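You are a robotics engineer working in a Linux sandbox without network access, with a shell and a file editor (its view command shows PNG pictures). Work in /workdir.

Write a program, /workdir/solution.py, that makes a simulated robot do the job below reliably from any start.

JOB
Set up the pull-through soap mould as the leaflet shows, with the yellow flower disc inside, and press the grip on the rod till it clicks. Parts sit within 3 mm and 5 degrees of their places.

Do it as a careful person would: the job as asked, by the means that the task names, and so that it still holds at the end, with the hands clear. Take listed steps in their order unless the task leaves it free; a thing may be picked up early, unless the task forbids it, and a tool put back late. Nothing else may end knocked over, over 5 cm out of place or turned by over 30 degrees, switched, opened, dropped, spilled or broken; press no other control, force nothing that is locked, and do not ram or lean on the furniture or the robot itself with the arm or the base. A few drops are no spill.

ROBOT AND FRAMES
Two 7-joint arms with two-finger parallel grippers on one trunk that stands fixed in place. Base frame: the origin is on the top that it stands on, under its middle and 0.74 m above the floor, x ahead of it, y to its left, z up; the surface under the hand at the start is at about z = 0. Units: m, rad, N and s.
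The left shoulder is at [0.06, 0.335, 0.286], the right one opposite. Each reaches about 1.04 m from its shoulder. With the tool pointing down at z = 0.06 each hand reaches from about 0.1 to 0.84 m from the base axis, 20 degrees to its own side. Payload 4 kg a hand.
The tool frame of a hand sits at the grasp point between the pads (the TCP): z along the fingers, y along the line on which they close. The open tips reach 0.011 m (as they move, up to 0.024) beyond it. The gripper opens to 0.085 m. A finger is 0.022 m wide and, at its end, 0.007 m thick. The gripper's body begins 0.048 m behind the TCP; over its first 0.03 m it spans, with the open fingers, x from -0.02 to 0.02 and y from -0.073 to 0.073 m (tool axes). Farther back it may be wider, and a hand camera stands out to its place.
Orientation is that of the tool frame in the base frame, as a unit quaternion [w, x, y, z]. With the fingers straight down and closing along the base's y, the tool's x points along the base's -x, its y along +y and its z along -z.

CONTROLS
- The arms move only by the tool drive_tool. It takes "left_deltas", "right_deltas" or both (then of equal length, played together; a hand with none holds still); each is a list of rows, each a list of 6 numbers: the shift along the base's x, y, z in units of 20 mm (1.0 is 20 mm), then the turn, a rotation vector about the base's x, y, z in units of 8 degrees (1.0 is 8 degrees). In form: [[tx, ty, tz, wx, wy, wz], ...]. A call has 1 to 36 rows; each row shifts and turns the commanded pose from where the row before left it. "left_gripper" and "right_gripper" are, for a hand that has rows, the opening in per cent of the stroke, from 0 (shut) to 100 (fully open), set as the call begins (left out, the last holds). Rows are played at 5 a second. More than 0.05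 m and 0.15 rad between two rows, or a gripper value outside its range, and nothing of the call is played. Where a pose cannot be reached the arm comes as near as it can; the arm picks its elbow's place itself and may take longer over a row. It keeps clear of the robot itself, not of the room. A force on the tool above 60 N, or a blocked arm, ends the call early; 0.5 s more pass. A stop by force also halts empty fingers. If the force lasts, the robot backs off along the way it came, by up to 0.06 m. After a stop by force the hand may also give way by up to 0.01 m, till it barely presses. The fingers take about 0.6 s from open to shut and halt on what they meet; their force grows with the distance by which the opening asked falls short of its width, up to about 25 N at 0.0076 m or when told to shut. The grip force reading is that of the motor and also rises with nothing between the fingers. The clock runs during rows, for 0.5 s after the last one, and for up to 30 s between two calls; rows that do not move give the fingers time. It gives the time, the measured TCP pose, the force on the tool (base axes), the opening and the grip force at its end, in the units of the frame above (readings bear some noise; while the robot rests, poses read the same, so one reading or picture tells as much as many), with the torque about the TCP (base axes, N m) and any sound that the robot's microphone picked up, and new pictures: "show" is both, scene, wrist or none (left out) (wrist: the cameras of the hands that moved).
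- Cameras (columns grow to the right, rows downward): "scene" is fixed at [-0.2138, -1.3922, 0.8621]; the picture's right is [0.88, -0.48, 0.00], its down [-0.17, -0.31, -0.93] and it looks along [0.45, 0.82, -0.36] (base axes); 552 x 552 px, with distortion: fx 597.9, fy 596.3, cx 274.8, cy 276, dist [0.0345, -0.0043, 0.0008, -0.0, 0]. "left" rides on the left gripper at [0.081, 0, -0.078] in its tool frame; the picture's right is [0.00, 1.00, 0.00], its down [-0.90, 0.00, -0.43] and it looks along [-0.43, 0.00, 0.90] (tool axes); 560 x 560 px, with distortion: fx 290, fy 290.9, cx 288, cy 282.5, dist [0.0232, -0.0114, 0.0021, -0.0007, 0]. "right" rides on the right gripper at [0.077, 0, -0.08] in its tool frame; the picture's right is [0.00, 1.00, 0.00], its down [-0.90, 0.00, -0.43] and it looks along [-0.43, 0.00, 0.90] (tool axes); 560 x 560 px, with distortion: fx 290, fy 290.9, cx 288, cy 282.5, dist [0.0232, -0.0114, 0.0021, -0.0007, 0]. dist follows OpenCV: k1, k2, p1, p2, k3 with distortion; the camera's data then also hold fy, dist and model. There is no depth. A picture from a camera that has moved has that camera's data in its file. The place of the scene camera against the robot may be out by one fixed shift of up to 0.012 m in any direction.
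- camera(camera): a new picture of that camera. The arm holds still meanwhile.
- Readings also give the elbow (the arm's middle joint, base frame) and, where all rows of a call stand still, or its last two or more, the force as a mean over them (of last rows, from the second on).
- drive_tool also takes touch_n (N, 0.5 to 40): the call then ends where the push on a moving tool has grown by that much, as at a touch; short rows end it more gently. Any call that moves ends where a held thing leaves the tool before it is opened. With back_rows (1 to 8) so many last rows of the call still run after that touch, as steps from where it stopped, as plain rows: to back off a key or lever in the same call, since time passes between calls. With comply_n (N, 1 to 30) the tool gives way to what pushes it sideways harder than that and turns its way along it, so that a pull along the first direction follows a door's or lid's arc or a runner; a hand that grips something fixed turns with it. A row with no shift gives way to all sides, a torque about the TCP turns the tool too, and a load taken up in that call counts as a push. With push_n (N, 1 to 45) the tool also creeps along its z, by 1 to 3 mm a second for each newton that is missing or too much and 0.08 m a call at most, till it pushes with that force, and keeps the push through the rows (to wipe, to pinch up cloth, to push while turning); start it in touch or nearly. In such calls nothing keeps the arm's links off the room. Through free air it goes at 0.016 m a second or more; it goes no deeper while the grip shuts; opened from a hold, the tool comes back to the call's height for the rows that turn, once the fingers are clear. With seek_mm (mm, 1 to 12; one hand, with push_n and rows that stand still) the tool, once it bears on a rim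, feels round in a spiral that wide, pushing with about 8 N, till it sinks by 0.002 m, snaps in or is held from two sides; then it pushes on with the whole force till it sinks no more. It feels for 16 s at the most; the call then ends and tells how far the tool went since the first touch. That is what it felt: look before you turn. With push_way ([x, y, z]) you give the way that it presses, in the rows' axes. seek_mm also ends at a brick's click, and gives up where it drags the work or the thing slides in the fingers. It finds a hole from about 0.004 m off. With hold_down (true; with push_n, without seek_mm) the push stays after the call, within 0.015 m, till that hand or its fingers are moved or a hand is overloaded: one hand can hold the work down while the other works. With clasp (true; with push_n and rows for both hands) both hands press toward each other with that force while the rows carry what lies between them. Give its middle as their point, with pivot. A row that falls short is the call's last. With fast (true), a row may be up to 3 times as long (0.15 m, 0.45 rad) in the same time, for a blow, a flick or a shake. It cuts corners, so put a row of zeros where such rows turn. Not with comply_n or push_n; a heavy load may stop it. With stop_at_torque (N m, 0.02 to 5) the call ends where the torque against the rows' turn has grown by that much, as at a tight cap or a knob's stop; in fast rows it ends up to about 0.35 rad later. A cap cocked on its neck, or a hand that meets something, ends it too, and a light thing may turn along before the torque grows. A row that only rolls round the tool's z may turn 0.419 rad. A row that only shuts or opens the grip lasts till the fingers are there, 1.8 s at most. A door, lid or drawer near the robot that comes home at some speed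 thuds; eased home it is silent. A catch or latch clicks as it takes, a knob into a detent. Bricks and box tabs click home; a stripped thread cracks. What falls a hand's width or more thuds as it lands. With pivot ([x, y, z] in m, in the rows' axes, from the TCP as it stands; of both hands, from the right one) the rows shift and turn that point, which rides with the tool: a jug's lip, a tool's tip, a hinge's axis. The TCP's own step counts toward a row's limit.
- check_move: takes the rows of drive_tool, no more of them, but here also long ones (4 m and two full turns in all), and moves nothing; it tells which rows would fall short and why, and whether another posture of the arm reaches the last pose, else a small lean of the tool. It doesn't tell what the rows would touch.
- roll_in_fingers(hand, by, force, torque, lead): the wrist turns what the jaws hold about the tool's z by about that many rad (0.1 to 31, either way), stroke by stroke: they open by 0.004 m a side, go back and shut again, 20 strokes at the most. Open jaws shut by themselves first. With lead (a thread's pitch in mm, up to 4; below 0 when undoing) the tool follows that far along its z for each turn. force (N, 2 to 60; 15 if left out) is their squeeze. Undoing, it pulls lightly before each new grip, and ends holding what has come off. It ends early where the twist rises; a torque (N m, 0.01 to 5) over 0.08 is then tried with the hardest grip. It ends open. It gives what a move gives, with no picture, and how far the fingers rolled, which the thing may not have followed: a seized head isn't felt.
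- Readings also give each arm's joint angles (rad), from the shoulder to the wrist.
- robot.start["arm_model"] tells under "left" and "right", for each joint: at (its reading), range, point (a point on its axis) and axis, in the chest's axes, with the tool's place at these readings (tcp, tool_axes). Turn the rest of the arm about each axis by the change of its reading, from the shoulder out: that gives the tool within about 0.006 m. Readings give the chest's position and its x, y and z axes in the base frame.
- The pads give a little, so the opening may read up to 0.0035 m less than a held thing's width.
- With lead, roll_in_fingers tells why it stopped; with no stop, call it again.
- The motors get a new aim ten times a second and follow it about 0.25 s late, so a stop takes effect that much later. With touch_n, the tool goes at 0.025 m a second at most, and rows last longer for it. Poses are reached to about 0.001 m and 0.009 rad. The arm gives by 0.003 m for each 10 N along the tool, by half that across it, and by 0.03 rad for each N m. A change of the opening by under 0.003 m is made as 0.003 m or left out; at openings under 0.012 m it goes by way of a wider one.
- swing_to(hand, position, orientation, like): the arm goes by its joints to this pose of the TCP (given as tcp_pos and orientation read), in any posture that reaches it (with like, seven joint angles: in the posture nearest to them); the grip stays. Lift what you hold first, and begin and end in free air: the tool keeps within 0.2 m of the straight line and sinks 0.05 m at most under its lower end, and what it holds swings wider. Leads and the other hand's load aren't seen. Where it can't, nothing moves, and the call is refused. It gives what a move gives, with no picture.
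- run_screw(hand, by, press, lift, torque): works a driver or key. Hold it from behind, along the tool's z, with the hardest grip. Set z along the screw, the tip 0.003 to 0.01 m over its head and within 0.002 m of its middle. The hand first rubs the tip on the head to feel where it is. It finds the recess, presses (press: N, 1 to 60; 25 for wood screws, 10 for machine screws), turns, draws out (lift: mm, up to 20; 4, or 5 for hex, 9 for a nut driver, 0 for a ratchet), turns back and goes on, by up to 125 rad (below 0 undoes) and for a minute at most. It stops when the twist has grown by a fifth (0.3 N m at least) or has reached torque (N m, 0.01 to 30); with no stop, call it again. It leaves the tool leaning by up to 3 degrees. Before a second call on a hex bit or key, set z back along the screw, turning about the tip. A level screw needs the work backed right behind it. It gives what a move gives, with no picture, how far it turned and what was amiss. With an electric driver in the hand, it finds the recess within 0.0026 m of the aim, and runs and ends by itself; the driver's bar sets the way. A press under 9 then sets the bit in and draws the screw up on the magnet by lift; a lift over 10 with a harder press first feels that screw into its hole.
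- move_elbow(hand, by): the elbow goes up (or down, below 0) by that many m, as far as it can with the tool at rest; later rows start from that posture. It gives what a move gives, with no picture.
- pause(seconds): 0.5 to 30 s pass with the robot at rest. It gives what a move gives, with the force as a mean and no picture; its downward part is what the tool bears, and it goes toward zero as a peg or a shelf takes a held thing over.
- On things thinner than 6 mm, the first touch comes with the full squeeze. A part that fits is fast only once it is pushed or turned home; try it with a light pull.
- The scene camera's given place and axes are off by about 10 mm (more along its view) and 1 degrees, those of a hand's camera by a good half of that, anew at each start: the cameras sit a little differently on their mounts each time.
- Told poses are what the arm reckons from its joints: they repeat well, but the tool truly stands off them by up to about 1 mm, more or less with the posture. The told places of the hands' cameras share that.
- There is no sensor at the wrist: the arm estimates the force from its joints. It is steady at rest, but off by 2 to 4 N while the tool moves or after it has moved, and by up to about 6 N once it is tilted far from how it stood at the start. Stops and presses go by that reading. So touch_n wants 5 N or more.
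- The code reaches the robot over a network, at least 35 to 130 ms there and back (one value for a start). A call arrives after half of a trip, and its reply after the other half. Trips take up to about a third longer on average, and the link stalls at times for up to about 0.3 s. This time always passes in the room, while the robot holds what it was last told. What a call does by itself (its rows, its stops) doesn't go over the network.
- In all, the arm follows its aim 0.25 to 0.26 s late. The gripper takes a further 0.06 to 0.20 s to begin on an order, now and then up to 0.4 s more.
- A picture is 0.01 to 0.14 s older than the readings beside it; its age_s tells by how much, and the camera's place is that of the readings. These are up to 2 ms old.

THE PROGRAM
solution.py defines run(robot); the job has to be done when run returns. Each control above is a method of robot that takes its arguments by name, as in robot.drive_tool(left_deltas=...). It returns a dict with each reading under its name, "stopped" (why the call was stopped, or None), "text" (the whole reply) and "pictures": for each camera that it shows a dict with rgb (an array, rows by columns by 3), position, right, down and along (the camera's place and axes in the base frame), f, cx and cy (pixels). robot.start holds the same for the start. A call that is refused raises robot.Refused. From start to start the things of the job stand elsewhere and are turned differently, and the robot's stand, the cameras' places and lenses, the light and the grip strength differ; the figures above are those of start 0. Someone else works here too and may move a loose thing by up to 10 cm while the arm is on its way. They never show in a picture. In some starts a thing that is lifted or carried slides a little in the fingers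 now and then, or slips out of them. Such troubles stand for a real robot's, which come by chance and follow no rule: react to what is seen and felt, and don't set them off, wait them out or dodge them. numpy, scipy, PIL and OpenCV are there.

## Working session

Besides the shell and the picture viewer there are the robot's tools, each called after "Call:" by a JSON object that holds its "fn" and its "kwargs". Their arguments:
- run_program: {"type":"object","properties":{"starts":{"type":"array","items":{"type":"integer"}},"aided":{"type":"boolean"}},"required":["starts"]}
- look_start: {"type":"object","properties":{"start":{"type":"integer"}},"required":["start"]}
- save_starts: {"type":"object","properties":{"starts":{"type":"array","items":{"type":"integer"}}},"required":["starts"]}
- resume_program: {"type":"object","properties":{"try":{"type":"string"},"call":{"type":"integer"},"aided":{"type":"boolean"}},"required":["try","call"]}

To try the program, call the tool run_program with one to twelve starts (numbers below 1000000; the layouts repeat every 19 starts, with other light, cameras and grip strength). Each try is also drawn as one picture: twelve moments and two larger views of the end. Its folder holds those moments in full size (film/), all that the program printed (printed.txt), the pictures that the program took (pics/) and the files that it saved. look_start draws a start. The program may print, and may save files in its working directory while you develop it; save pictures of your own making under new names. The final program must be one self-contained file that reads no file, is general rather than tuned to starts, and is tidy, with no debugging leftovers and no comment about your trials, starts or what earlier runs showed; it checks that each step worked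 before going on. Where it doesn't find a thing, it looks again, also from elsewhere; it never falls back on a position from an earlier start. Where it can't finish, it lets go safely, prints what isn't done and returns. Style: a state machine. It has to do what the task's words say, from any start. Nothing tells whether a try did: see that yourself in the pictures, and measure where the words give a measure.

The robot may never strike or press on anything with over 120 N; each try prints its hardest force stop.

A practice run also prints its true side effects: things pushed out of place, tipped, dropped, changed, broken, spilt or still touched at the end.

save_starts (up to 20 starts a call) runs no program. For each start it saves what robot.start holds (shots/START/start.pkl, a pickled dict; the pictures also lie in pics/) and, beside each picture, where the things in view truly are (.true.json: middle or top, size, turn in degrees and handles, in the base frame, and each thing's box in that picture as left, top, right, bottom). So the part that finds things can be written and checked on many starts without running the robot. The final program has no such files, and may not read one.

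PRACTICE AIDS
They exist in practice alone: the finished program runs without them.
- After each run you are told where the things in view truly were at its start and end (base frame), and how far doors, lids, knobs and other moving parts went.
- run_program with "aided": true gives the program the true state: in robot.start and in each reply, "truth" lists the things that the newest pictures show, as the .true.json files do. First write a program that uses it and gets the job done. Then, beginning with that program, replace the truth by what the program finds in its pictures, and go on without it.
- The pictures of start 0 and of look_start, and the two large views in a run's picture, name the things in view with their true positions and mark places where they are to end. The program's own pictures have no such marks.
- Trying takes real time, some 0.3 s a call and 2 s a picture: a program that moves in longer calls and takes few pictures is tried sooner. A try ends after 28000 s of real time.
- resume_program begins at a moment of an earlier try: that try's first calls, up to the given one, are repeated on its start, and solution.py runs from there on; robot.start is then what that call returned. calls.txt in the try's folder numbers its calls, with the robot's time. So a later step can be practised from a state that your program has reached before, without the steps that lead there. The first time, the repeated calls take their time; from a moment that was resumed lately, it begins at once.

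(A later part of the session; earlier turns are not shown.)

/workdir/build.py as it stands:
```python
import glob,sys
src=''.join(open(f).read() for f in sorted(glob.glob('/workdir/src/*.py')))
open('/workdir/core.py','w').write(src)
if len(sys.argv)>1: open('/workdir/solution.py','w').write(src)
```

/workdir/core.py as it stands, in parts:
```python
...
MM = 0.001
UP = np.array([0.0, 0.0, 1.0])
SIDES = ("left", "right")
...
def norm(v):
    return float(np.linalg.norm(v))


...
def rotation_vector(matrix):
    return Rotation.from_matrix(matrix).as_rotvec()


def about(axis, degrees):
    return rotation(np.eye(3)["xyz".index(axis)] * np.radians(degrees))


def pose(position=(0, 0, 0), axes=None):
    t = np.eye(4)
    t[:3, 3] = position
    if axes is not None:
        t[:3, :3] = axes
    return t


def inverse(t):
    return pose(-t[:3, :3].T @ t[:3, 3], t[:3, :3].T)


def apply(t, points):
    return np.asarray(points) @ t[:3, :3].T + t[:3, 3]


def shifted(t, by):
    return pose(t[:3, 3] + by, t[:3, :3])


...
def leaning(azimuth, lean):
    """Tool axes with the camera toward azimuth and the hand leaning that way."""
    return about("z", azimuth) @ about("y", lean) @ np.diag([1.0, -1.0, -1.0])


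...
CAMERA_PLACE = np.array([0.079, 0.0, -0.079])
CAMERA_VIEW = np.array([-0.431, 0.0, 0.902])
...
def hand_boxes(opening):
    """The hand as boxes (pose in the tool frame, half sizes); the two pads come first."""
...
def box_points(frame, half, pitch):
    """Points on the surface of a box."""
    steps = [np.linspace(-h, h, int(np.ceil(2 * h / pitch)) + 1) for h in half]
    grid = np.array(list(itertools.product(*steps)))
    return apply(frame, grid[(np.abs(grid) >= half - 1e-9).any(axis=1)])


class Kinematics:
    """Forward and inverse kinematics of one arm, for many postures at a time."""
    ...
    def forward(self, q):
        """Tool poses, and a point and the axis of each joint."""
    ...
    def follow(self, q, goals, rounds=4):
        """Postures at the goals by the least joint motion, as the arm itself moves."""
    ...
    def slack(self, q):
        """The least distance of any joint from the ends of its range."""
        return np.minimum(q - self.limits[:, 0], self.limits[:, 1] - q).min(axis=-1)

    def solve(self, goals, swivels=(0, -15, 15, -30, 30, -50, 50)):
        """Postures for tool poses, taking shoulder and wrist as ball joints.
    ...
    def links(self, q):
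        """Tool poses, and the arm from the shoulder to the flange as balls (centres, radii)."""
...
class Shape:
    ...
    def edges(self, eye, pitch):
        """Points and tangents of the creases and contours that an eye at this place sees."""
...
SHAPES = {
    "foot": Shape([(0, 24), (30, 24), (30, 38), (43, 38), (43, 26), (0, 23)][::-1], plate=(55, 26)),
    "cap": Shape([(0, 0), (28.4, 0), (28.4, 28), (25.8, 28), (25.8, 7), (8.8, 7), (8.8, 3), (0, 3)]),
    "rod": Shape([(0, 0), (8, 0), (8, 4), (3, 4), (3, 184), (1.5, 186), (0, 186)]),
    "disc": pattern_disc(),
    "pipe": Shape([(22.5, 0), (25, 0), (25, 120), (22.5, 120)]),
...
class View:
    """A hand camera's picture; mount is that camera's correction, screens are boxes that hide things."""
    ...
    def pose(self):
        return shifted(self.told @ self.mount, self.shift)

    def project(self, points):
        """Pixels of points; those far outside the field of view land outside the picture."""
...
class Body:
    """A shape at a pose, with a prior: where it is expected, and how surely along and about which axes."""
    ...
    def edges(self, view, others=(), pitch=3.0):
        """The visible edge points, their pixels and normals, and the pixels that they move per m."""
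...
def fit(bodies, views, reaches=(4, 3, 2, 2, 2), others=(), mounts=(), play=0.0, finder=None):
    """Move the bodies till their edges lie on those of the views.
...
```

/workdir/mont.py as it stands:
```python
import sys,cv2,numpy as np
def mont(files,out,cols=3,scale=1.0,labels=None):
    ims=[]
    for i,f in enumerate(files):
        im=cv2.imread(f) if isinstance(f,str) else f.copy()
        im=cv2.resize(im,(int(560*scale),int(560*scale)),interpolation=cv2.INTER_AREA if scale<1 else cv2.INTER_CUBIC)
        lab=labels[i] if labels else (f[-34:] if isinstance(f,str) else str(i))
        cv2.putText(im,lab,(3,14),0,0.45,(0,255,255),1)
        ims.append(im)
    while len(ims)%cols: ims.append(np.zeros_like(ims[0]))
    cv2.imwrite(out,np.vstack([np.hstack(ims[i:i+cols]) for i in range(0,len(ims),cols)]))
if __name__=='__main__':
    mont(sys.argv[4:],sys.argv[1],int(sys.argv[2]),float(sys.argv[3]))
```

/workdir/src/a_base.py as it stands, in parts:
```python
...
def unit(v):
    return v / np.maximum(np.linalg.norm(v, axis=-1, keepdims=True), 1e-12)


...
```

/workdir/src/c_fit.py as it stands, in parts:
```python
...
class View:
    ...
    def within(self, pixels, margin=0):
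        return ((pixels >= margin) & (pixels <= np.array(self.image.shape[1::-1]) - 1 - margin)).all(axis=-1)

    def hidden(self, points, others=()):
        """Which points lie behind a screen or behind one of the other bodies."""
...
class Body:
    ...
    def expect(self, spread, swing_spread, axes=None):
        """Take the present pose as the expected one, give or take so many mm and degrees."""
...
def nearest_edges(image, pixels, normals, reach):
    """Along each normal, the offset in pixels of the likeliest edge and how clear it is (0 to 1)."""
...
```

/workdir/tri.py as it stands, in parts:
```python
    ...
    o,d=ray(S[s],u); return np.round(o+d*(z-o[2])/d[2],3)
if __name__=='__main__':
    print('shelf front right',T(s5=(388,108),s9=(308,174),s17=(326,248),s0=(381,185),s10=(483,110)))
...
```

```bash
cd /workdir/src; cat > e_plan.py <<'E'


# ----------------------------------------------------------------------------
# Obstacles and paths
# ----------------------------------------------------------------------------

class Block:
    """A box as an obstacle; extra is clearance that it asks for beyond the usual."""

    def __init__(self, frame, half, extra=0.0):
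        self.inward, self.half, self.extra = inverse(frame), np.array(half), extra

    @classmethod
    def between(cls, low, high, frame=np.eye(4), extra=0.0):
        low, high = np.array(low), np.array(high)
        return cls(frame @ pose((low + high) / 2), (high - low) / 2, extra)

    def distance(self, points):
        over = np.abs(apply(self.inward, points)) - self.half
        return np.linalg.norm(np.maximum(over, 0), axis=-1) + np.minimum(over.max(axis=-1), 0) - self.extra


class Drum:
    """A cylinder along the z of its frame as an obstacle."""

    def __init__(self, frame, radius, low, high, extra=0.0):
        self.inward = inverse(frame @ pose(UP * (low + high) / 2))
        self.radius, self.half, self.extra = radius, (high - low) / 2, extra

    def distance(self, points):
        local = apply(self.inward, points)
        out, over = np.hypot(local[..., 0], local[..., 1]) - self.radius, np.abs(local[..., 2]) - self.half
        return np.hypot(np.maximum(out, 0), np.maximum(over, 0)) + np.minimum(np.maximum(out, over), 0) - self.extra


class Balls:
    """An arm's links as an obstacle."""

    def __init__(self, centres, radii):
        self.centres, self.radii = centres, radii

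    def distance(self, points):
        square = (points ** 2).sum(axis=-1)[..., None] - 2 * points @ self.centres.T + (self.centres ** 2).sum(axis=-1)
        return (np.sqrt(np.maximum(square, 0)) - self.radii).min(axis=-1)


def solids(body, extra=0.0):
    """A body as obstacles."""
    shape = body.shape
    drums = [Drum(body.pose, r * MM, low * MM, high * MM, extra)
             for r, low, high in DRUMS.get(body.name, [(shape.radius / MM, 0, shape.height / MM)])]
    if shape.plate is None:
        return drums
    w, h = shape.plate
    return drums + [Block.between((-w, -w, 0), (w, w, h), body.pose, extra)]


def hand_points(opening, pitch):
    """Points on the hand's surface in the tool frame."""
    return np.vstack([box_points(frame, half, pitch * (1 if half.min() < 0.012 else 1.6))
                      for frame, half in hand_boxes(opening)])


def load_points(shape, grasp):
    """Points on a held shape in the tool frame."""
    turn = np.linspace(0, 2 * np.pi, 12, endpoint=False)
    steps = [a + (b - a) * t for a, b in zip(shape.a, shape.b) if b[1] > a[1]
             for t in np.linspace(0, 1, int((b[1] - a[1]) / 0.015) + 2)]
    points = np.array([[r * np.cos(t), r * np.sin(t), z] for r, z in steps for t in turn])
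    if shape.plate is not None:
        w, h = shape.plate
        points = np.vstack([points, box_points(pose(UP * h / 2), np.array([w, w, h / 2]), 0.02)])
    return apply(grasp, points)


def clearance(obstacles, tools, points):
    """For each tool pose, the least distance of its points from the obstacles."""
    placed = points @ tools[:, :3, :3].transpose(0, 2, 1) + tools[:, None, :3, 3]
    middle = (points.min(axis=0) + points.max(axis=0)) / 2
    bound = np.linalg.norm(points - middle, axis=1).max()
    middles = tools[:, :3, :3] @ middle + tools[:, :3, 3]
    least = np.full(len(tools), 0.05)
    for obstacle in obstacles:
        near = obstacle.distance(middles) < bound + 0.05
        if near.any():
            least[near] = np.minimum(least[near], obstacle.distance(placed[near]).min(axis=1))
    return least


class Space:
    """Tells how much room one arm has, with its hand and load, among given obstacles."""

    def __init__(self, kinematics, obstacles, points):
        self.kinematics, self.obstacles, self.points = kinematics, obstacles, points
        self.pedestal = pedestal(kinematics)

    def links_room(self, q):
        tools, centres, radii = self.kinematics.links(q)
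        room = np.min([(o.distance(centres) - radii).min(axis=1) for o in self.obstacles], axis=0)
        room = np.minimum(room, (self.pedestal.distance(centres[:, 12:]) - radii[12:]).min(axis=1))
        hand = np.concatenate([tools[:, None, :3, 3] + tools[:, None, :3, :3] @ p
                               for p in ([0, 0, -0.02], [0.06, 0, -0.1], [0, 0, -0.1])], axis=1)
        fold = np.linalg.norm(hand[:, :, None] - centres[:, None, :7], axis=3).min(axis=(1, 2)) - 0.11
        return np.minimum(room, fold), tools

    def room(self, q):
        room, tools = self.links_room(q)
        return np.minimum(room, clearance(self.obstacles + [self.pedestal], tools, self.points))

    def path(self, start, goal, margin=0.02, rounds=250):
        """Postures joined by free straight lines in joint space, or None."""
        ends = np.array([start, goal])
        room_at_ends = self.room(ends)

        def free(a, b):
            count = int(np.abs((b - a) * JOINT_WEIGHT).sum() / 0.025) + 2
            line = a + (b - a) * np.linspace(0, 1, count)[:, None]
            from_ends = np.abs((line[:, None] - ends) * JOINT_WEIGHT).sum(axis=2)
            needed = np.minimum(margin, (room_at_ends - 0.002 + 0.08 * from_ends).min(axis=1))
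            return all((self.room(line[part]) >= needed[part]).all()
                       for part in (slice(count // 2 % 6, None, 6), slice(None)))

        if free(start, goal):
            return [start, goal]
        random = np.random.default_rng(0)
        low, high = self.kinematics.limits.T + [[0.08], [-0.08]]
        trees = [[(start, None)], [(goal, None)]]

        def nearest(tree, q):
            return min(tree, key=lambda node: norm((node[0] - q) * JOINT_WEIGHT))

        def branch(node):
            return [node[0]] + (branch(node[1]) if node[1] else [])

        for i in range(rounds):
            tree, other = trees[i % 2], trees[1 - i % 2]
            aim = start + (goal - start) * random.random() + random.normal(0, 0.3 + 0.6 * i / rounds, 7)
            if i < 12 or i % 10 < 2:
                aim = tree[random.integers(len(tree))][0]
                lifted = shifted(self.kinematics.forward(aim[None])[0][0], random.normal([0, 0, 0.09], 0.04))
                aim = self.kinematics.follow(aim[None], lifted[None], 3)[0][0]
            aim = np.clip(aim, low, high)
            near = nearest(tree, aim)
            step = near[0] + (aim - near[0]) * min(1, 0.3 / max(norm((aim - near[0]) * JOINT_WEIGHT), 1e-6))
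            if not free(near[0], step):
                continue
            tree.append((step, near))
            meeting = nearest(other, step)
            if free(step, meeting[0]):
                route = branch(tree[-1])[::-1] + branch(meeting)
                route = route[::-1] if i % 2 else route
                short, at = [route[0]], 0
                while at < len(route) - 1:
                    at = next(k for k in range(len(route) - 1, at, -1) if k == at + 1 or free(route[at], route[k]))
                    short.append(route[at])
                return short
        return None


JOINT_WEIGHT = np.array([0.35, 0.45, 0.3, 0.4, 0.25, 0.3, 0.1])
DRUMS = {"rod": [(8, 0, 4), (3, 0, 186)], "spout": [(10, 0, 15), (22, 15, 28), (28, 28, 47)],
         **{name: [(21.5, 0, 3), (7, 0, 17)] for name in ("disc", "star", "wheel")}}


def pedestal(kinematics):
    return Drum(pose(kinematics.shoulder * [1, 1, 0]), 0.048, 0, 0.3)


def furniture(leaflet):
    """The bench, the robot's mast and the room; leaflet is the frame at the middle of the leaflet's lower edge."""
    shelf = leaflet[0, 3] - 0.04
    return [Block.between((-2, -2, -1), (2, 2, 0)),
            Block.between((-0.12, -0.045, 0), (0.085, 0.045, 0.14)),
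            Drum(pose((0, 0, 0.1), about("y", -11)), 0.04, 0, 0.85),
            Block.between((0, -0.21, 0), (0.15, 0.21, 0.33), leaflet @ pose(axes=about("y", 35.5)), extra=0.003),
            Block.between((shelf, -2, 0.6), (2, 2, 2)),
            Block.between((shelf, -2, 0.48), (2, -0.38, 2)),
            Block.between((shelf, 0.62, 0.48), (2, 2, 2)),
            Block.between((shelf + 0.22, -2, 0), (2, 2, 2)),
            Block.between((-2, 0.71, 0), (2, 2, 2)),
            Block.between((-2, -2, 0), (2, -0.46, 0.22))]
E
cd /workdir; python3 build.py; cat > dev2.py <<'E'
import sys; sys.path.insert(0,'/workdir')
from core import *
import pickle,time
def q2R(q): return Rotation.from_quat([q[1],q[2],q[3],q[0]]).as_matrix()
def R2q(R):
    x,y,z,w=Rotation.from_matrix(R).as_quat(); return [w,x,y,z]
class Dev:
    def __init__(s,robot):
        s.r=robot; s.o=robot.start; s.K={k:Kinematics(robot.start,k) for k in SIDES}; s.shots=[]
        lf=[t for t in robot.start['truth'] if t['name']=='leaflet' and t['centre'][2]<0.3][0]
        s.obs=furniture(pose([lf['centre'][0]-0.097,lf['centre'][1],0]))+[Block.between((0.1,-0.3,0),(0.5,0.5,0.06))]
        s.truth=robot.start['truth']
        for t in s.truth:
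            if t['name']=='mould pipe': s.obs.append(Drum(pose(t['centre']),0.04,-0.06,0.06))
    def q(s,k): return np.array(s.o[k+'_joint angles'])
    def T(s,k): return pose(s.o[k+'_tcp_pos'],q2R(s.o[k+'_orientation']))
    def go(s,k,G):
        K=s.K[k]; ok='right' if k=='left' else 'left'; T,c,r=s.K[ok].links(s.q(ok)[None])
        sp=Space(K,s.obs+[Balls(c[0],r),pedestal(s.K[ok]),Block.between((-0.045,-0.075,-0.17),(0.1,0.075,0.025),T[0])],hand_points(0.085,0.025))
        q,i,sw=K.solve(G[None]); 
        if not len(q): print('no ik',k,G[:3,3]); return False
        q,g=K.follow(q,G[None][i]); room=sp.room(q)
        cost=np.abs((q-s.q(k))*JOINT_WEIGHT).sum(1)+np.abs(sw)/100+(room<0.015)*100+np.maximum(0,0.3-K.slack(q))*2
        b=cost.argmin()
        if room[b]<0.015: print('no room',k,G[:3,3],room.max()); return False
        t0=time.time(); path=sp.path(s.q(k),q[b]); t1=time.time()-t0
        if path is None: print('no path'); return False
        for w in path[1:]:
            T=K.forward(w[None])[0][0]; q0=s.q(k); t=s.o['t']
            try: s.o=s.r.swing_to(hand=k,position=T[:3,3].tolist(),orientation=R2q(T[:3,:3]),like=w.tolist())
            except s.r.Refused as e: print('refused',e); return False
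            print(k,'dq',np.round(w-q0,1),'err',np.round(np.abs(s.q(k)-w).max(),3),np.round((s.T(k)-T)[:3,3]*1000,1),'dt %.1f plan %.1f'%(s.o['t']-t,t1),s.o['stopped'] or '')
        return True
    def pic(s,k,tag=''):
        o=s.r.camera(camera=k); s.shots.append(dict(side=k,pic=o['pictures'][k],state={a:b for a,b in s.o.items() if a not in('pictures','truth')},truth=o.get('truth'),tag=tag))
    def save(s): pickle.dump(dict(start=s.r.start,shots=s.shots),open('data.pkl','wb'))
def look(target,dist,az,slant):
    R=leaning(az,slant-25.5)
    return pose(np.array(target)-dist*R@CAMERA_VIEW-R@CAMERA_PLACE,R)
E
cat > solution.py <<'E'
import sys; sys.path.insert(0,'/workdir')
from dev2 import *
def run(robot):
    D=Dev(robot); T={t['name']:np.array(t['centre']) for t in D.truth}
    D.go('right',pose([0.28,-0.36,0.28],leaning(-200,0)))
    for k,sg in (('left',1),('right',-1)):
        y=0.1+0.17*sg
        for p,az,ln in (((0.28,y,0.3),180,0),((0.3,y,0.25),270,0),((0.3,y-0.03*sg,0.25),360,0),((0.34,y-0.05*sg,0.2),60,25)):
            if D.go(k,pose(p,leaning(az*sg,ln))): D.pic(k,'survey')
        names=('column mould foot','mould end cap','mould pipe','flower pattern disc') if k=='left' else ('guide collar','pouring spout','rod grip','pull rod')
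        for n in names:
            for az,sl,d in ((60,55,0.16),(-20,20,0.165),(-100,50,0.16)):
                if D.go(k,look(T[n]+[0,0,0.05*(n=='mould pipe')],d,az*sg,sl)): D.pic(k,n)
        if k=='right':
            for p,az,ln in (((0.38,-0.1,0.3),200,50),((0.38,-0.1,0.42),190,60),((0.3,-0.1,0.2),0,35),((0.3,0.1,0.25),20,30)):
                if D.go(k,pose(p,leaning(az,ln))): D.pic(k,'room')
        D.go(k,pose([0.28,0.42*sg,0.28],leaning(0,0)))
    print(D.o['text'][-400:])
    D.save()
E
```

```text
(no output)
```

Call:
{"fn": "run_program", "kwargs": {"starts": [7], "aided": true}}

```text
start 7: the program ran to its end; ended at 117 s after 65 calls; force stops 0; side effects: none; picture: runs/008_start7/film.png
truly, at the start (base frame, m): column mould foot middle [0.27, 0.135, 0.028], turned -90.0 degrees; mould end cap middle [0.378, 0.182, 0.023], turned 180.0 degrees; pull rod middle [0.424, -0.043, 0.032], turned 0.0 degrees; flower pattern disc middle [0.219, 0.281, 0.018], turned 100.0 degrees; mould pipe middle [0.361, 0.371, 0.069], turned -109.0 degrees; guide collar middle [0.201, 0.018, 0.018], turned -70.0 degrees; pouring spout middle [0.312, -0.132, 0.033], turned 105.0 degrees; rod grip middle [0.371, 0.099, 0.022], turned 149.0 degrees; star pattern disc middle [0.285, 0.238, 0.018], turned -90.0 degrees; leaflet middle [0.58, 0.135, 0.133], turned -90.0 degrees; column mould kit board middle [0.33, 0.135, 0.018], turned -90.0 degrees; wheel pattern disc middle [0.285, 0.382, 0.018], turned -90.0 degrees
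truly, at the end (base frame, m): column mould foot middle [0.27, 0.135, 0.028], turned -90.0 degrees; mould end cap middle [0.378, 0.182, 0.023], turned 180.0 degrees; pull rod middle [0.424, -0.043, 0.032], turned 0.0 degrees; flower pattern disc middle [0.219, 0.281, 0.018], turned 100.0 degrees; mould pipe middle [0.361, 0.371, 0.069], turned -109.0 degrees; guide collar middle [0.201, 0.018, 0.018], turned -70.0 degrees; pouring spout middle [0.312, -0.132, 0.033], turned 105.0 degrees; rod grip middle [0.371, 0.099, 0.022], turned 149.0 degrees; wheel pattern disc middle [0.285, 0.382, 0.018], turned -90.0 degrees; star pattern disc middle [0.285, 0.238, 0.018], turned -90.0 degrees; column mould kit board middle [0.33, 0.135, 0.018], turned -90.0 degrees
.004646974977457086
no room right [0.18733536 0.01302648 0.08675277] 0.014568389844162838
no room right [0.19788271 0.03567902 0.08160219] 0.006865780298701607
right dq [-0.4  0.2 -0.   0.3 -0.2 -0.2  0.7] err 0.015 [-0.  -0.5 -0.6] dt 2.7 plan 0.0 
right dq [-0.1 -0.2  0.1  0.   0.1  0.2 -0. ] err 0.005 [-0.3 -0.2  0.3] dt 1.4 plan 0.0 
right dq [ 0.7  0.  -0.1  0.1  0.6 -0.6  0.2] err 0.008 [ 0.1  0.4 -0.2] dt 2.6 plan 0.0 
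right dq [-0.1 -0.3 -0.   0.  -0.   0.2  0.1] err 0.016 [ 0.4 -0.6  0.4] dt 1.6 plan 0.0 
right dq [ 0.4  0.6  0.  -0.4  0.3  0.3  0.8] err 0.024 [-0.2  0.5 -0.4] dt 3.0 plan 0.0 
no room right [0.38271337 0.07871185 0.08379557] 0.008646974973813892
right dq [-0.  -0.2 -0.   0.1 -0.   0.1  0.1] err 0.008 [ 0.2 -0.1  0.5] dt 1.4 plan 0.0 
right dq [ 0.1  0.3  0.  -0.4 -0.3 -0.3 -1.2] err 0.013 [ 0.3 -0.2  0.2] dt 4.3 plan 0.0 
no room right [0.36788271 0.11667902 0.08560219] 0.010865780298701444
right dq [-0.  -0.4 -0.  -0.  -0.   0.4  0. ] err 0.006 [-0.4  0.4  0.6] dt 2.0 plan 0.0 
right dq [-0.7  0.4  0.   0.1 -0.7 -0.2 -0.2] err 0.004 [-0.3 -0.  -0.5] dt 2.8 plan 0.0 
right dq [-0.1 -0.2  0.   0.1  0.1  0.1  0. ] err 0.002 [ 0.2 -1.   0.2] dt 1.4 plan 0.0 
right dq [ 0.5  0.  -0.   0.1  0.6 -0.4  0.5] err 0.021 [-0.1  0.5 -0.1] dt 2.6 plan 0.0 
right dq [-0.1 -0.2 -0.   0.1 -0.   0.1  0.1] err 0.003 [-0.6 -0.2  0.8] dt 1.4 plan 0.0 
right dq [ 0.3  0.5  0.  -0.5  0.3  0.5  1. ] err 0.018 [-0.1 -0.3  0.2] dt 3.7 plan 0.0 
right dq [ 0.1 -1.   0.   1.   1.  -0.7  0.7] err 0.033 [ 0.3 -0.1  0.2] dt 3.7 plan 0.0 
right dq [ 0.3 -0.1  0.  -0.2 -0.2  0.5  0.1] err 0.03 [ 0.3 -0.   0.2] dt 2.2 plan 0.0 
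right dq [-0.7  0.8  0.  -0.5 -1.5  0.5 -1.8] err 0.004 [ 0.2 -0.2  0.1] dt 6.1 plan 0.0 
right dq [ 0.4  0.3 -0.  -0.7  0.   0.4 -0.2] err 0.004 [ 0.   0.2 -0.5] dt 2.7 plan 0.0 
right dq [-0.8 -0.4  0.1  1.2 -0.4 -0.7  0.8] err 0.009 [ 0.4 -0.3 -0.2] dt 4.0 plan 0.2 
right dq [-0.4 -0.5 -0.2  0.   0.6 -0.  -0.2] err 0.094 [-0.3 -0.4 -0.2] dt 2.4 plan 0.2 
right dq [-0.1 -0.1  0.1 -0.1  0.1  0.1  0.4] err 0.007 [-0.2 -0.5  0.1] dt 1.7 plan 0.2 

right_orientation: [-0.001, 1.0, -0.002, -0.002]
right_force: [1.1, 0.5, -0.5]
right_torque: [-0.12, 0.32, 0.04]
right_opening: 0.0851
right_gripper_force: 0.0
right_joint angles: [-0.398, -0.129, -0.002, 2.068, 0.0, 1.206, 0.393]
right_elbow: [0.008, -0.3139, 0.7029]
chest position: [0.0, -0.0, 0.2861]
chest axes: [[1.0, 0.0, 0.0], [0.0, 1.0, 0.0], [0.0, 0.0, 1.0]]
head pan, tilt: [0.339, 1.038]
```

```bash
cd /workdir; head -12 runs/008*/printed.txt; grep -c . runs/008*/printed.txt; grep -E "refused|no " runs/008*/printed.txt; cat > dv.py <<'E'
from core import *
import pickle
from dev2 import q2R
from mont import mont
NAMES={'column mould foot':'foot','mould end cap':'cap','pull rod':'rod','flower pattern disc':'disc','mould pipe':'pipe','guide collar':'collar','pouring spout':'spout','rod grip':'grip','star pattern disc':'star','wheel pattern disc':'wheel'}
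def screens_of(state):
    fr=[];hf=[]
    for k in SIDES:
        T=pose(state[k+'_tcp_pos'],q2R(state[k+'_orientation']))
        for f,h in hand_boxes(state[k+'_opening']): fr.append(T@f); hf.append(h+0.001)
    return np.array(fr),np.array(hf)
def load(path):
    d=pickle.load(open(path,'rb')); mounts={k:np.eye(4) for k in SIDES}
    views=[View(s['pic'],mounts[s['side']],screens_of(s['state'])) for s in d['shots']]
    return d,mounts,views
def truth_bodies(truth):
    B={}
    for t in truth:
        n=NAMES.get(t['name'])
        if n:
            R=about('z',t['yaw'])@(about('x',90) if n=='rod' else np.eye(3))
            B[n]=Body(n,pose(np.array(t['centre'])-R[:,2]*SHAPES[n].height/2,R))
    return B
def draw(view,bodies,zoom=1,crop=None,gain=1.3,size=560,boxes=False):
    im=cv2.convertScaleAbs(view.image[:,:,::-1],alpha=gain)
    x0=y0=0
    if crop is not None:
        c=view.project(crop); h=size/zoom/2; x0,y0=c[0]-h,c[1]-h
    M=np.array([[zoom,0,-x0*zoom],[0,zoom,-y0*zoom]],float)
    im=cv2.warpAffine(im,M,(size,size),flags=cv2.INTER_CUBIC)
    for b in bodies:
        e=b.edges(view,bodies)
        if e is None: continue
        for u in e[1]: cv2.circle(im,tuple(np.round((u-[x0,y0])*zoom*16).astype(int)),16 if zoom>1 else 8,(255,0,255),-1,cv2.LINE_AA,4)
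    if boxes:
        for f,h in zip(*view.screens):
            c=np.array(list(itertools.product(*[(-a,a) for a in h-0.001]))); P=apply(f,c)
            if (apply(inverse(view.pose),P)[:,2]<0.02).any(): continue
            u=(view.project(P)-[x0,y0])*zoom
            for i,j in itertools.combinations(range(8),2):
                if (c[i]==c[j]).sum()==2: cv2.line(im,tuple(u[i].astype(int)),tuple(u[j].astype(int)),(0,255,0),1)
    return im
E
cat > t2.py <<'E'
from dv import *
import time
d,mounts,views=load('runs/008_start7/data.pkl')
B=truth_bodies(d['start']['truth']); bodies=list(B.values())
sv=[v for v,s in zip(views,d['shots']) if s['tag']=='survey']
t=time.time()
fit(bodies,sv,(8,6,5,4,3,2,2),mounts=list(mounts.values()))
print(time.time()-t)
for k,m in mounts.items(): print(k,np.round(m[:3,3]*1000,2),np.round(np.degrees(rotation_vector(m[:3,:3])),2))
for b in bodies: print(b.name,np.round(b.middle,4),round(b.tilt,1),round(b.support,2))
rv=[v for v,s in zip(views,d['shots']) if s['tag']=='room']
mont([draw(v,bodies) for v in sv+rv],'v/a.png',4,0.9)
E
python3 t2.py
```

```text
right dq [-0.  -0.2  0.   0.  -0.   0.2  0.1] err 0.009 [-0.1 -0.7 -0. ] dt 1.3 plan 0.0 
right dq [ 0.1 -0.4  0.8  0.6  0.2 -0.2  0.2] err 0.015 [ 0.  -0.4 -0.1] dt 2.6 plan 0.0 
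left dq [ 0.6 -0.2  0.6  0.3 -0.  -0.  -0. ] err 0.011 [ 0.  -0.7  0.2] dt 2.3 plan 0.0 
left dq [-0.   0.1  0.   0.1 -0.  -0.2 -1.5] err 0.067 [0.  0.4 0.2] dt 5.3 plan 0.0 
left dq [ 0.2  0.   0.1 -0.   0.  -0.  -1.7] err 0.012 [ 0.4  0.1 -0.2] dt 5.6 plan 0.0 
left dq [-0.4  0.3  0.  -0.1 -0.4  0.  -0.4] err 0.013 [ 0.1 -0.4  0.2] dt 2.1 plan 0.0 
no room left [0.28171337 0.15528815 0.08979557] 0.014646974967611165
left dq [ 0.8  0.  -0.   0.4  0.5 -0.8  0.2] err 0.03 [-0.1  0.1  0. ] dt 3.0 plan 0.0 
left dq [ 0.2 -0.1 -0.  -0.2 -0.   0.3 -0.2] err 0.023 [ 0.1 -0.5 -0.1] dt 1.8 plan 0.0 
left dq [ 0.1  0.4  0.1 -0.2  0.2  0.2  1.2] err 0.031 [ 0.2  0.1 -0.4] dt 4.1 plan 0.0 
no room left [0.38971337 0.20228815 0.08479557] 0.009646974967503413
left dq [ 0.1 -0.1 -0.  -0.2 -0.1  0.3 -0. ] err 0.008 [-0.1 -0.9  0.3] dt 1.5 plan 0.0 
61
no room left [0.28171337 0.15528815 0.08979557] 0.014646974967611165
no room left [0.38971337 0.20228815 0.08479557] 0.009646974967503413
no room left [0.37488271 0.16432098 0.08660219] 0.011865780291953162
no room left [0.23071337 0.30128815 0.07979557] 0.004646974967639189
no ik left [0.20533536 0.28597352 0.08675277]
no ik left [0.21588271 0.26332098 0.08160219]
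no room right [ 0.21271337 -0.00228815  0.07979557] 0.004646974977457086
no room right [0.18733536 0.01302648 0.08675277] 0.014568389844162838
no room right [0.19788271 0.03567902 0.08160219] 0.006865780298701607
no room right [0.38271337 0.07871185 0.08379557] 0.008646974973813892
no room right [0.36788271 0.11667902 0.08560219] 0.010865780298701444
1.4866271018981934
left [ 3.71 -0.16 -3.01] [ 0.25  0.06 -0.11]
right [-3.38  0.75  5.57] [ 0.36  0.04 -0.01]
foot [0.269  0.1346 0.0279] 0.7 0.63
cap [0.3774 0.1818 0.0232] 0.1 0.64
rod [ 0.4243 -0.0435  0.0306] 90.6 0.48
disc [0.218  0.2812 0.0174] 2.1 0.7
pipe [0.3606 0.3712 0.0687] 0.1 0.82
collar [0.1999 0.0173 0.017 ] 0.5 0.75
spout [ 0.3117 -0.1319  0.0327] 1.5 0.54
grip [0.3703 0.0986 0.0214] 0.3 0.77
star [0.2841 0.238  0.0175] 0.2 0.74
wheel [0.2845 0.3825 0.0169] 0.4 0.69
```

View /workdir/v/a.png

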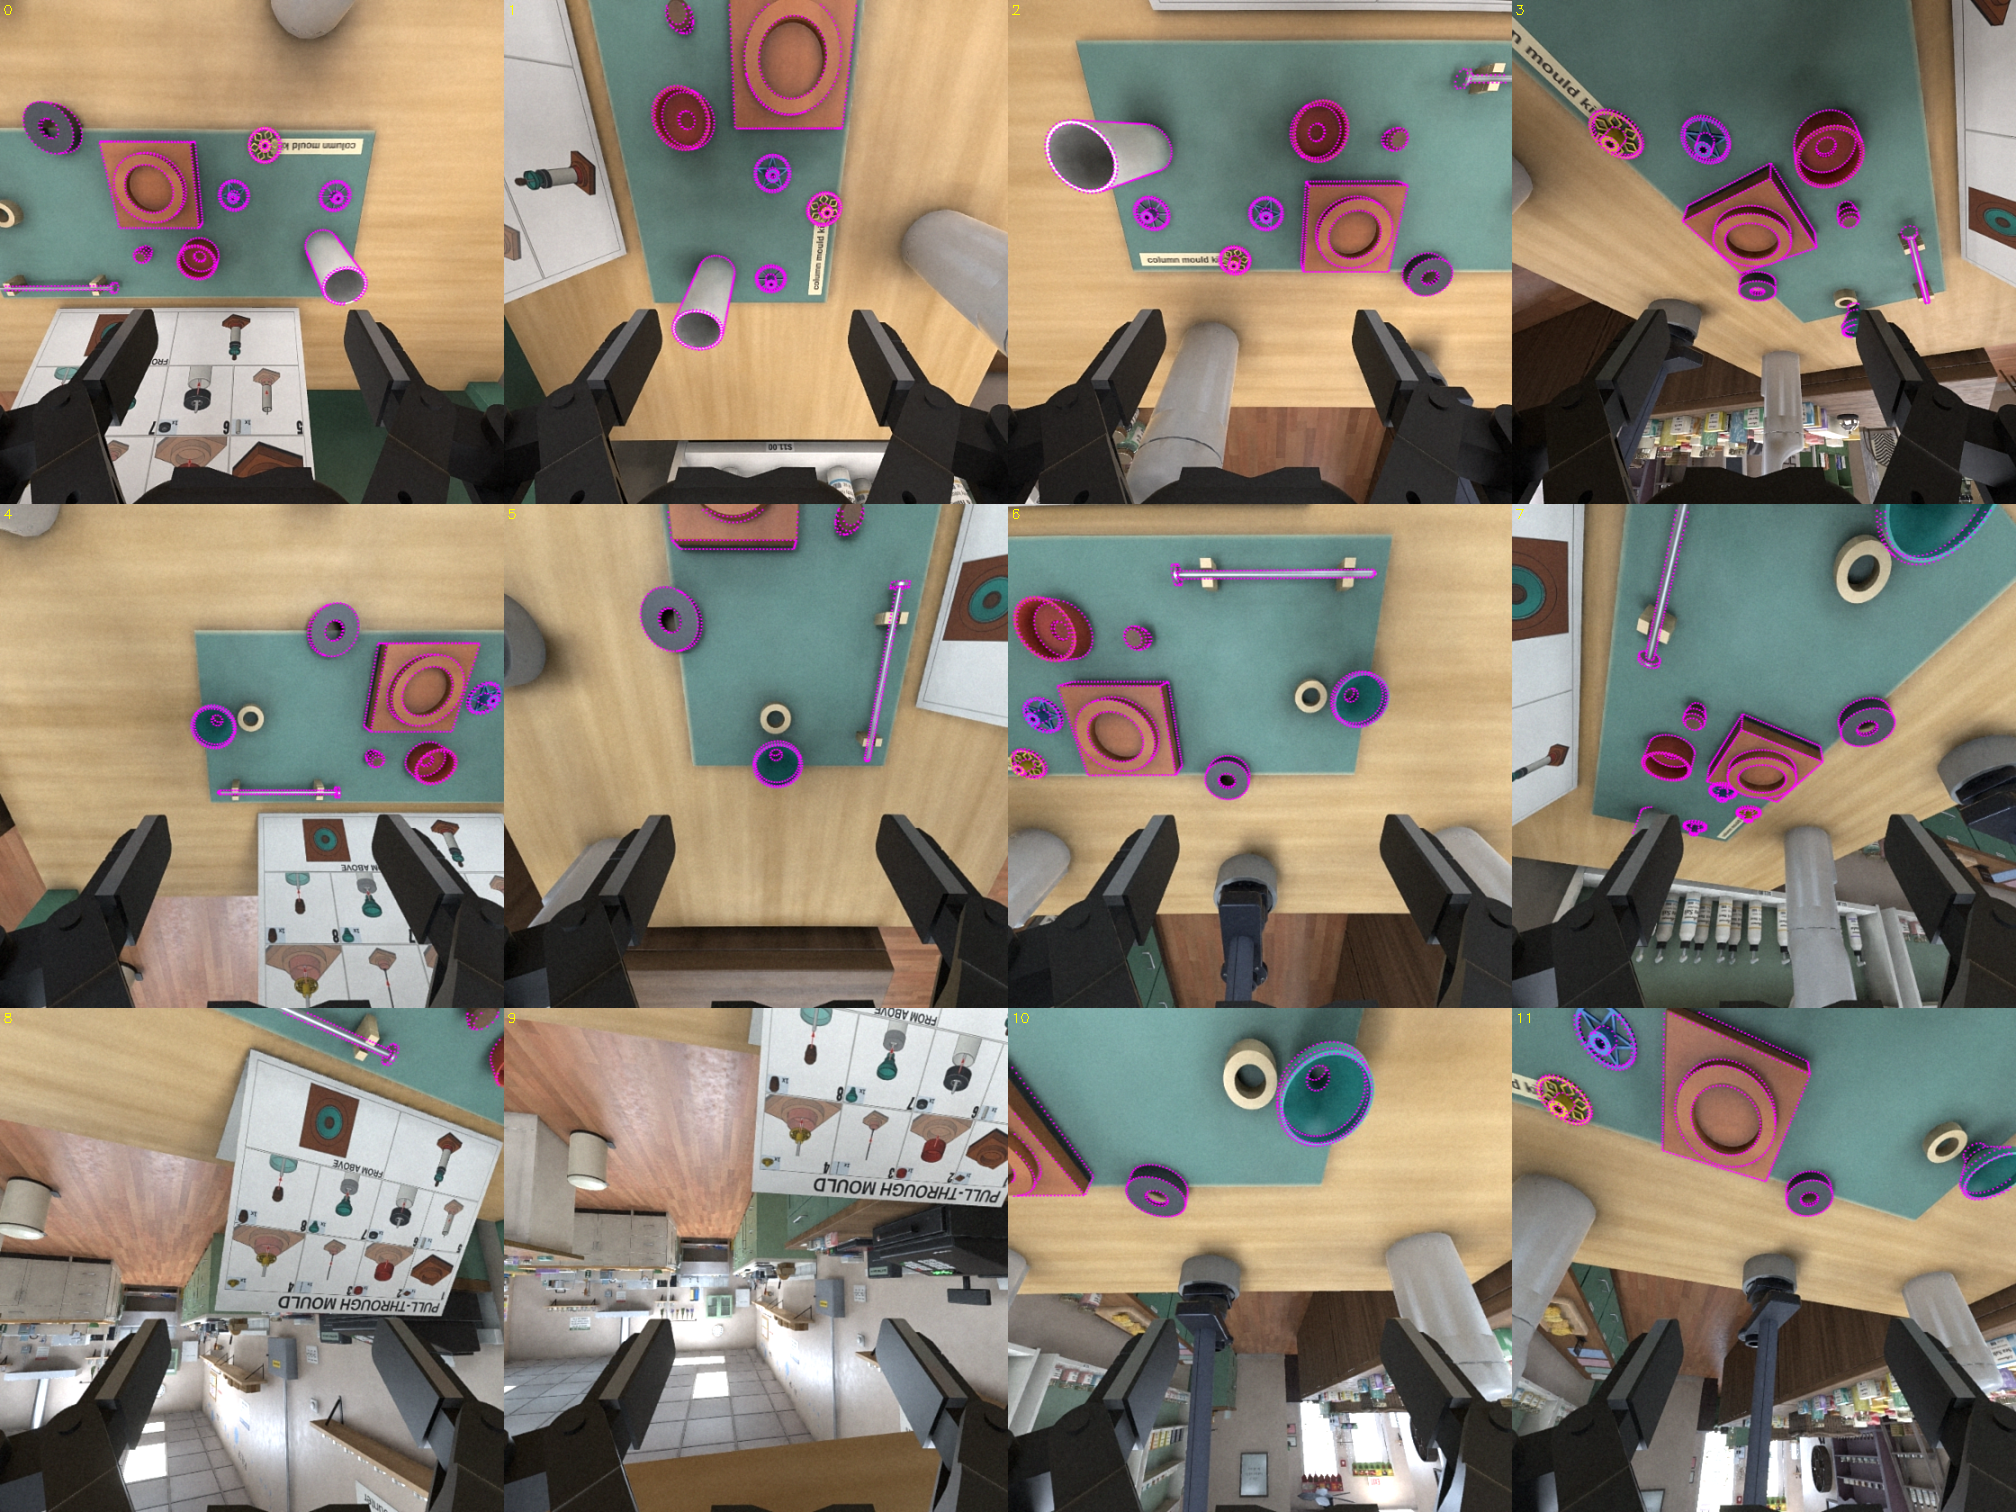

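```bash
cd /workdir; cat > t3.py <<'E'
from dv import *
import sys
def circles(b,views,bodies):
    """per profile vertex: least-squares change of radius and height"""
    out=[]
    for (r,z) in b.shape.a:
        if r==0: continue
        J=[];E=[];W=[]
        for v in views:
            if norm(v.pose[:3,3]-b.middle)>0.26: continue
            e=b.edges(v,bodies,2.0)
            if e is None: continue
            P,U,N,S=e; L=apply(inverse(b.pose),P); m=(np.abs(np.hypot(L[:,0],L[:,1])-r)<1e-6)&(np.abs(L[:,2]-z)<1e-6)
            if m.sum()<3: continue
            off,cl=nearest_edges(v.image,U[m],N[m],2.5)
            rad=unit(L[m]*[1,1,0])@b.pose[:3,:3].T
            J.append(np.c_[(S[m]*rad).sum(1),S[m]@b.axis]);E.append(off);W.append(cl)
        if not J: continue
        J=np.vstack(J)/1000;E=np.concatenate(E);W=np.concatenate(W);x=np.zeros(2)
        for _ in range(20):
            w=W/(1+((E-J@x)/0.4)**2); x=np.linalg.solve(J.T*w@J+np.eye(2)*0.5,J.T@(w*E))
        out.append('(%.1f,%.1f)->(%.2f,%.2f) n%d/%d'%(r*1000,z*1000,r*1000+x[0],z*1000+x[1],w.sum(),len(w)))
    print(b.name,np.round(b.place,4),round(b.tilt,2),round(b.support,2),'; '.join(out))
if __name__=='__main__':
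    d,mounts,views=load(sys.argv[1])
    B=truth_bodies(d['start']['truth'])
    bd=[t for t in d['start']['truth'] if 'board' in t['name']][0]
    B['ring']=Body('ring',pose(np.array(bd['centre'])+[-0.018,-0.22,-0.009]))
    bodies=list(B.values())
    for b in bodies:
        if b.name!='rod': b.expect((30,30,30),(0.05,0.05,30))
    sv=[v for v,s in zip(views,d['shots']) if s['tag']=='survey']
    fit(bodies,sv,(8,8,6,5,4,3,2,2),mounts=list(mounts.values()))
    fit(bodies,views,(3,3,2,2,2,2),mounts=list(mounts.values()),play=0.0005)
    for k,m in mounts.items(): print(k,np.round(m[:3,3]*1000,2),np.round(np.degrees(rotation_vector(m[:3,:3])),2))
    print('shift rms',np.round(np.sqrt(np.mean([v.shift**2 for v in views],0))*1000,2))
    for b in bodies: circles(b,views,bodies)
    print('ring rel',B['ring'].place-bd['centre'])
    ims=[]
    for n in sys.argv[2:]:
        b=B[n]
        c=[v for v in views if v.within(v.project(b.middle),40) and not v.hidden(b.middle[None])[0]]
        c.sort(key=lambda v:norm(v.pose[:3,3]-b.middle)+0.1*abs(unit(v.pose[:3,3]-b.middle)[2]))
        for v in c[:3]:
            z=560/(np.hypot(b.shape.radius*2,b.shape.height if n!='rod' else 0.02)*1.25*290/norm(v.pose[:3,3]-b.middle))
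            ims.append(draw(v,bodies,z,b.middle if n!='rod' else b.at(0.186*(len(ims)%2))))
    if ims: mont(ims,'v/a.png',6 if len(ims)>9 else 3,0.6 if len(ims)>9 else 0.9)
E
python3 t3.py runs/008_start7/data.pkl foot cap disc grip spout rod
```

```text
left [ 3.64 -0.59 -3.54] [ 0.15  0.06 -0.16]
right [-5.11  1.2   5.13] [0.4  0.25 0.13]
shift rms [0.27 0.45 0.3 ]
foot [0.2691 0.1348 0.0088] 0.09 0.6 (43.0,26.0)->(42.25,26.09) n123/251; (43.0,38.0)->(42.34,38.39) n300/663; (30.0,38.0)->(30.65,38.52) n245/435
cap [0.3777 0.182  0.0094] 0.02 0.65 (28.4,0.0)->(28.42,0.92) n200/256; (28.4,28.0)->(28.61,27.69) n495/622; (25.8,28.0)->(26.59,27.74) n437/560; (25.8,7.0)->(25.48,7.51) n197/282; (8.8,7.0)->(8.58,6.21) n76/169; (8.8,3.0)->(8.56,3.59) n59/86
rod [0.4241 0.0496 0.032 ] 90.2 0.54 (8.0,0.0)->(7.15,-0.15) n58/185; (8.0,4.0)->(8.06,3.83) n105/188; (3.0,4.0)->(3.11,3.96) n11/28; (3.0,184.0)->(3.16,184.17) n12/51; (1.5,186.0)->(1.74,185.94) n7/23
disc [0.218  0.2815 0.0091] 0.0 0.75 (19.2,0.0)->(19.41,0.18) n4/13; (21.5,0.0)->(21.07,0.78) n5/9; (21.5,3.0)->(21.44,2.93) n19/25; (19.2,3.0)->(19.14,2.82) n17/21
pipe [0.3607 0.3719 0.0093] 0.01 0.8 (22.5,0.0)->(22.51,-0.03) n29/34; (25.0,0.0)->(24.92,0.35) n137/179; (25.0,120.0)->(24.43,120.10) n231/333; (22.5,120.0)->(22.55,120.08) n274/299
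collar [0.2    0.0174 0.0091] 0.03 0.78 (28.6,0.0)->(28.63,-0.10) n50/62; (28.6,17.0)->(28.78,17.28) n131/182; (11.0,17.0)->(11.71,17.29) n35/43; (11.0,13.0)->(10.37,12.50) n15/20
spout [ 0.3116 -0.1329  0.0092] 0.02 0.53 (7.5,0.0)->(7.60,0.14) n19/31; (10.0,0.0)->(9.62,0.72) n38/93; (14.5,15.0)->(14.86,16.73) n41/91; (28.0,39.0)->(28.03,37.60) n138/354; (28.0,47.0)->(28.02,47.08) n314/835; (25.8,47.0)->(25.97,47.34) n398/757; (25.8,39.0)->(26.17,38.22) n212/401; (7.5,15.0)->(7.33,14.43) n48/74
grip [0.3707 0.0988 0.0091] 0.0 0.77 (8.0,0.0)->(8.11,0.19) n43/53; (11.0,13.0)->(10.98,12.04) n71/125; (11.0,21.0)->(11.02,21.11) n159/235; (8.3,25.0)->(8.05,25.24) n126/194
star [0.2844 0.2383 0.0091] 0.01 0.76 (7.0,0.0)->(7.46,-0.10) n18/40; (7.0,17.0)->(7.53,16.93) n74/99; (3.5,17.0)->(3.38,16.96) n46/52; (19.2,0.0)->(19.82,-0.60) n42/100; (21.5,0.0)->(20.96,-0.76) n80/117; (21.5,3.0)->(21.53,3.03) n199/255; (19.2,3.0)->(19.17,3.06) n186/224
wheel [0.2844 0.3829 0.0089] 0.0 0.73 (7.0,0.0)->(7.21,-0.52) n5/12; (7.0,17.0)->(7.50,16.84) n23/25; (3.5,17.0)->(3.34,16.90) n11/12; (19.2,0.0)->(19.72,1.34) n17/32; (21.5,0.0)->(21.00,-0.91) n19/34; (21.5,3.0)->(21.42,2.81) n50/77; (19.2,3.0)->(19.20,2.96) n61/69
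ring [ 0.3088 -0.0859  0.0071] 0.02 0.45 (11.0,0.0)->(10.69,1.23) n42/98; (19.0,0.0)->(18.32,-0.35) n76/282; (19.0,18.0)->(18.37,17.89) n260/611; (11.0,18.0)->(10.71,17.88) n138/346
ring rel [-0.02115497 -0.22086964 -0.01088832]
```

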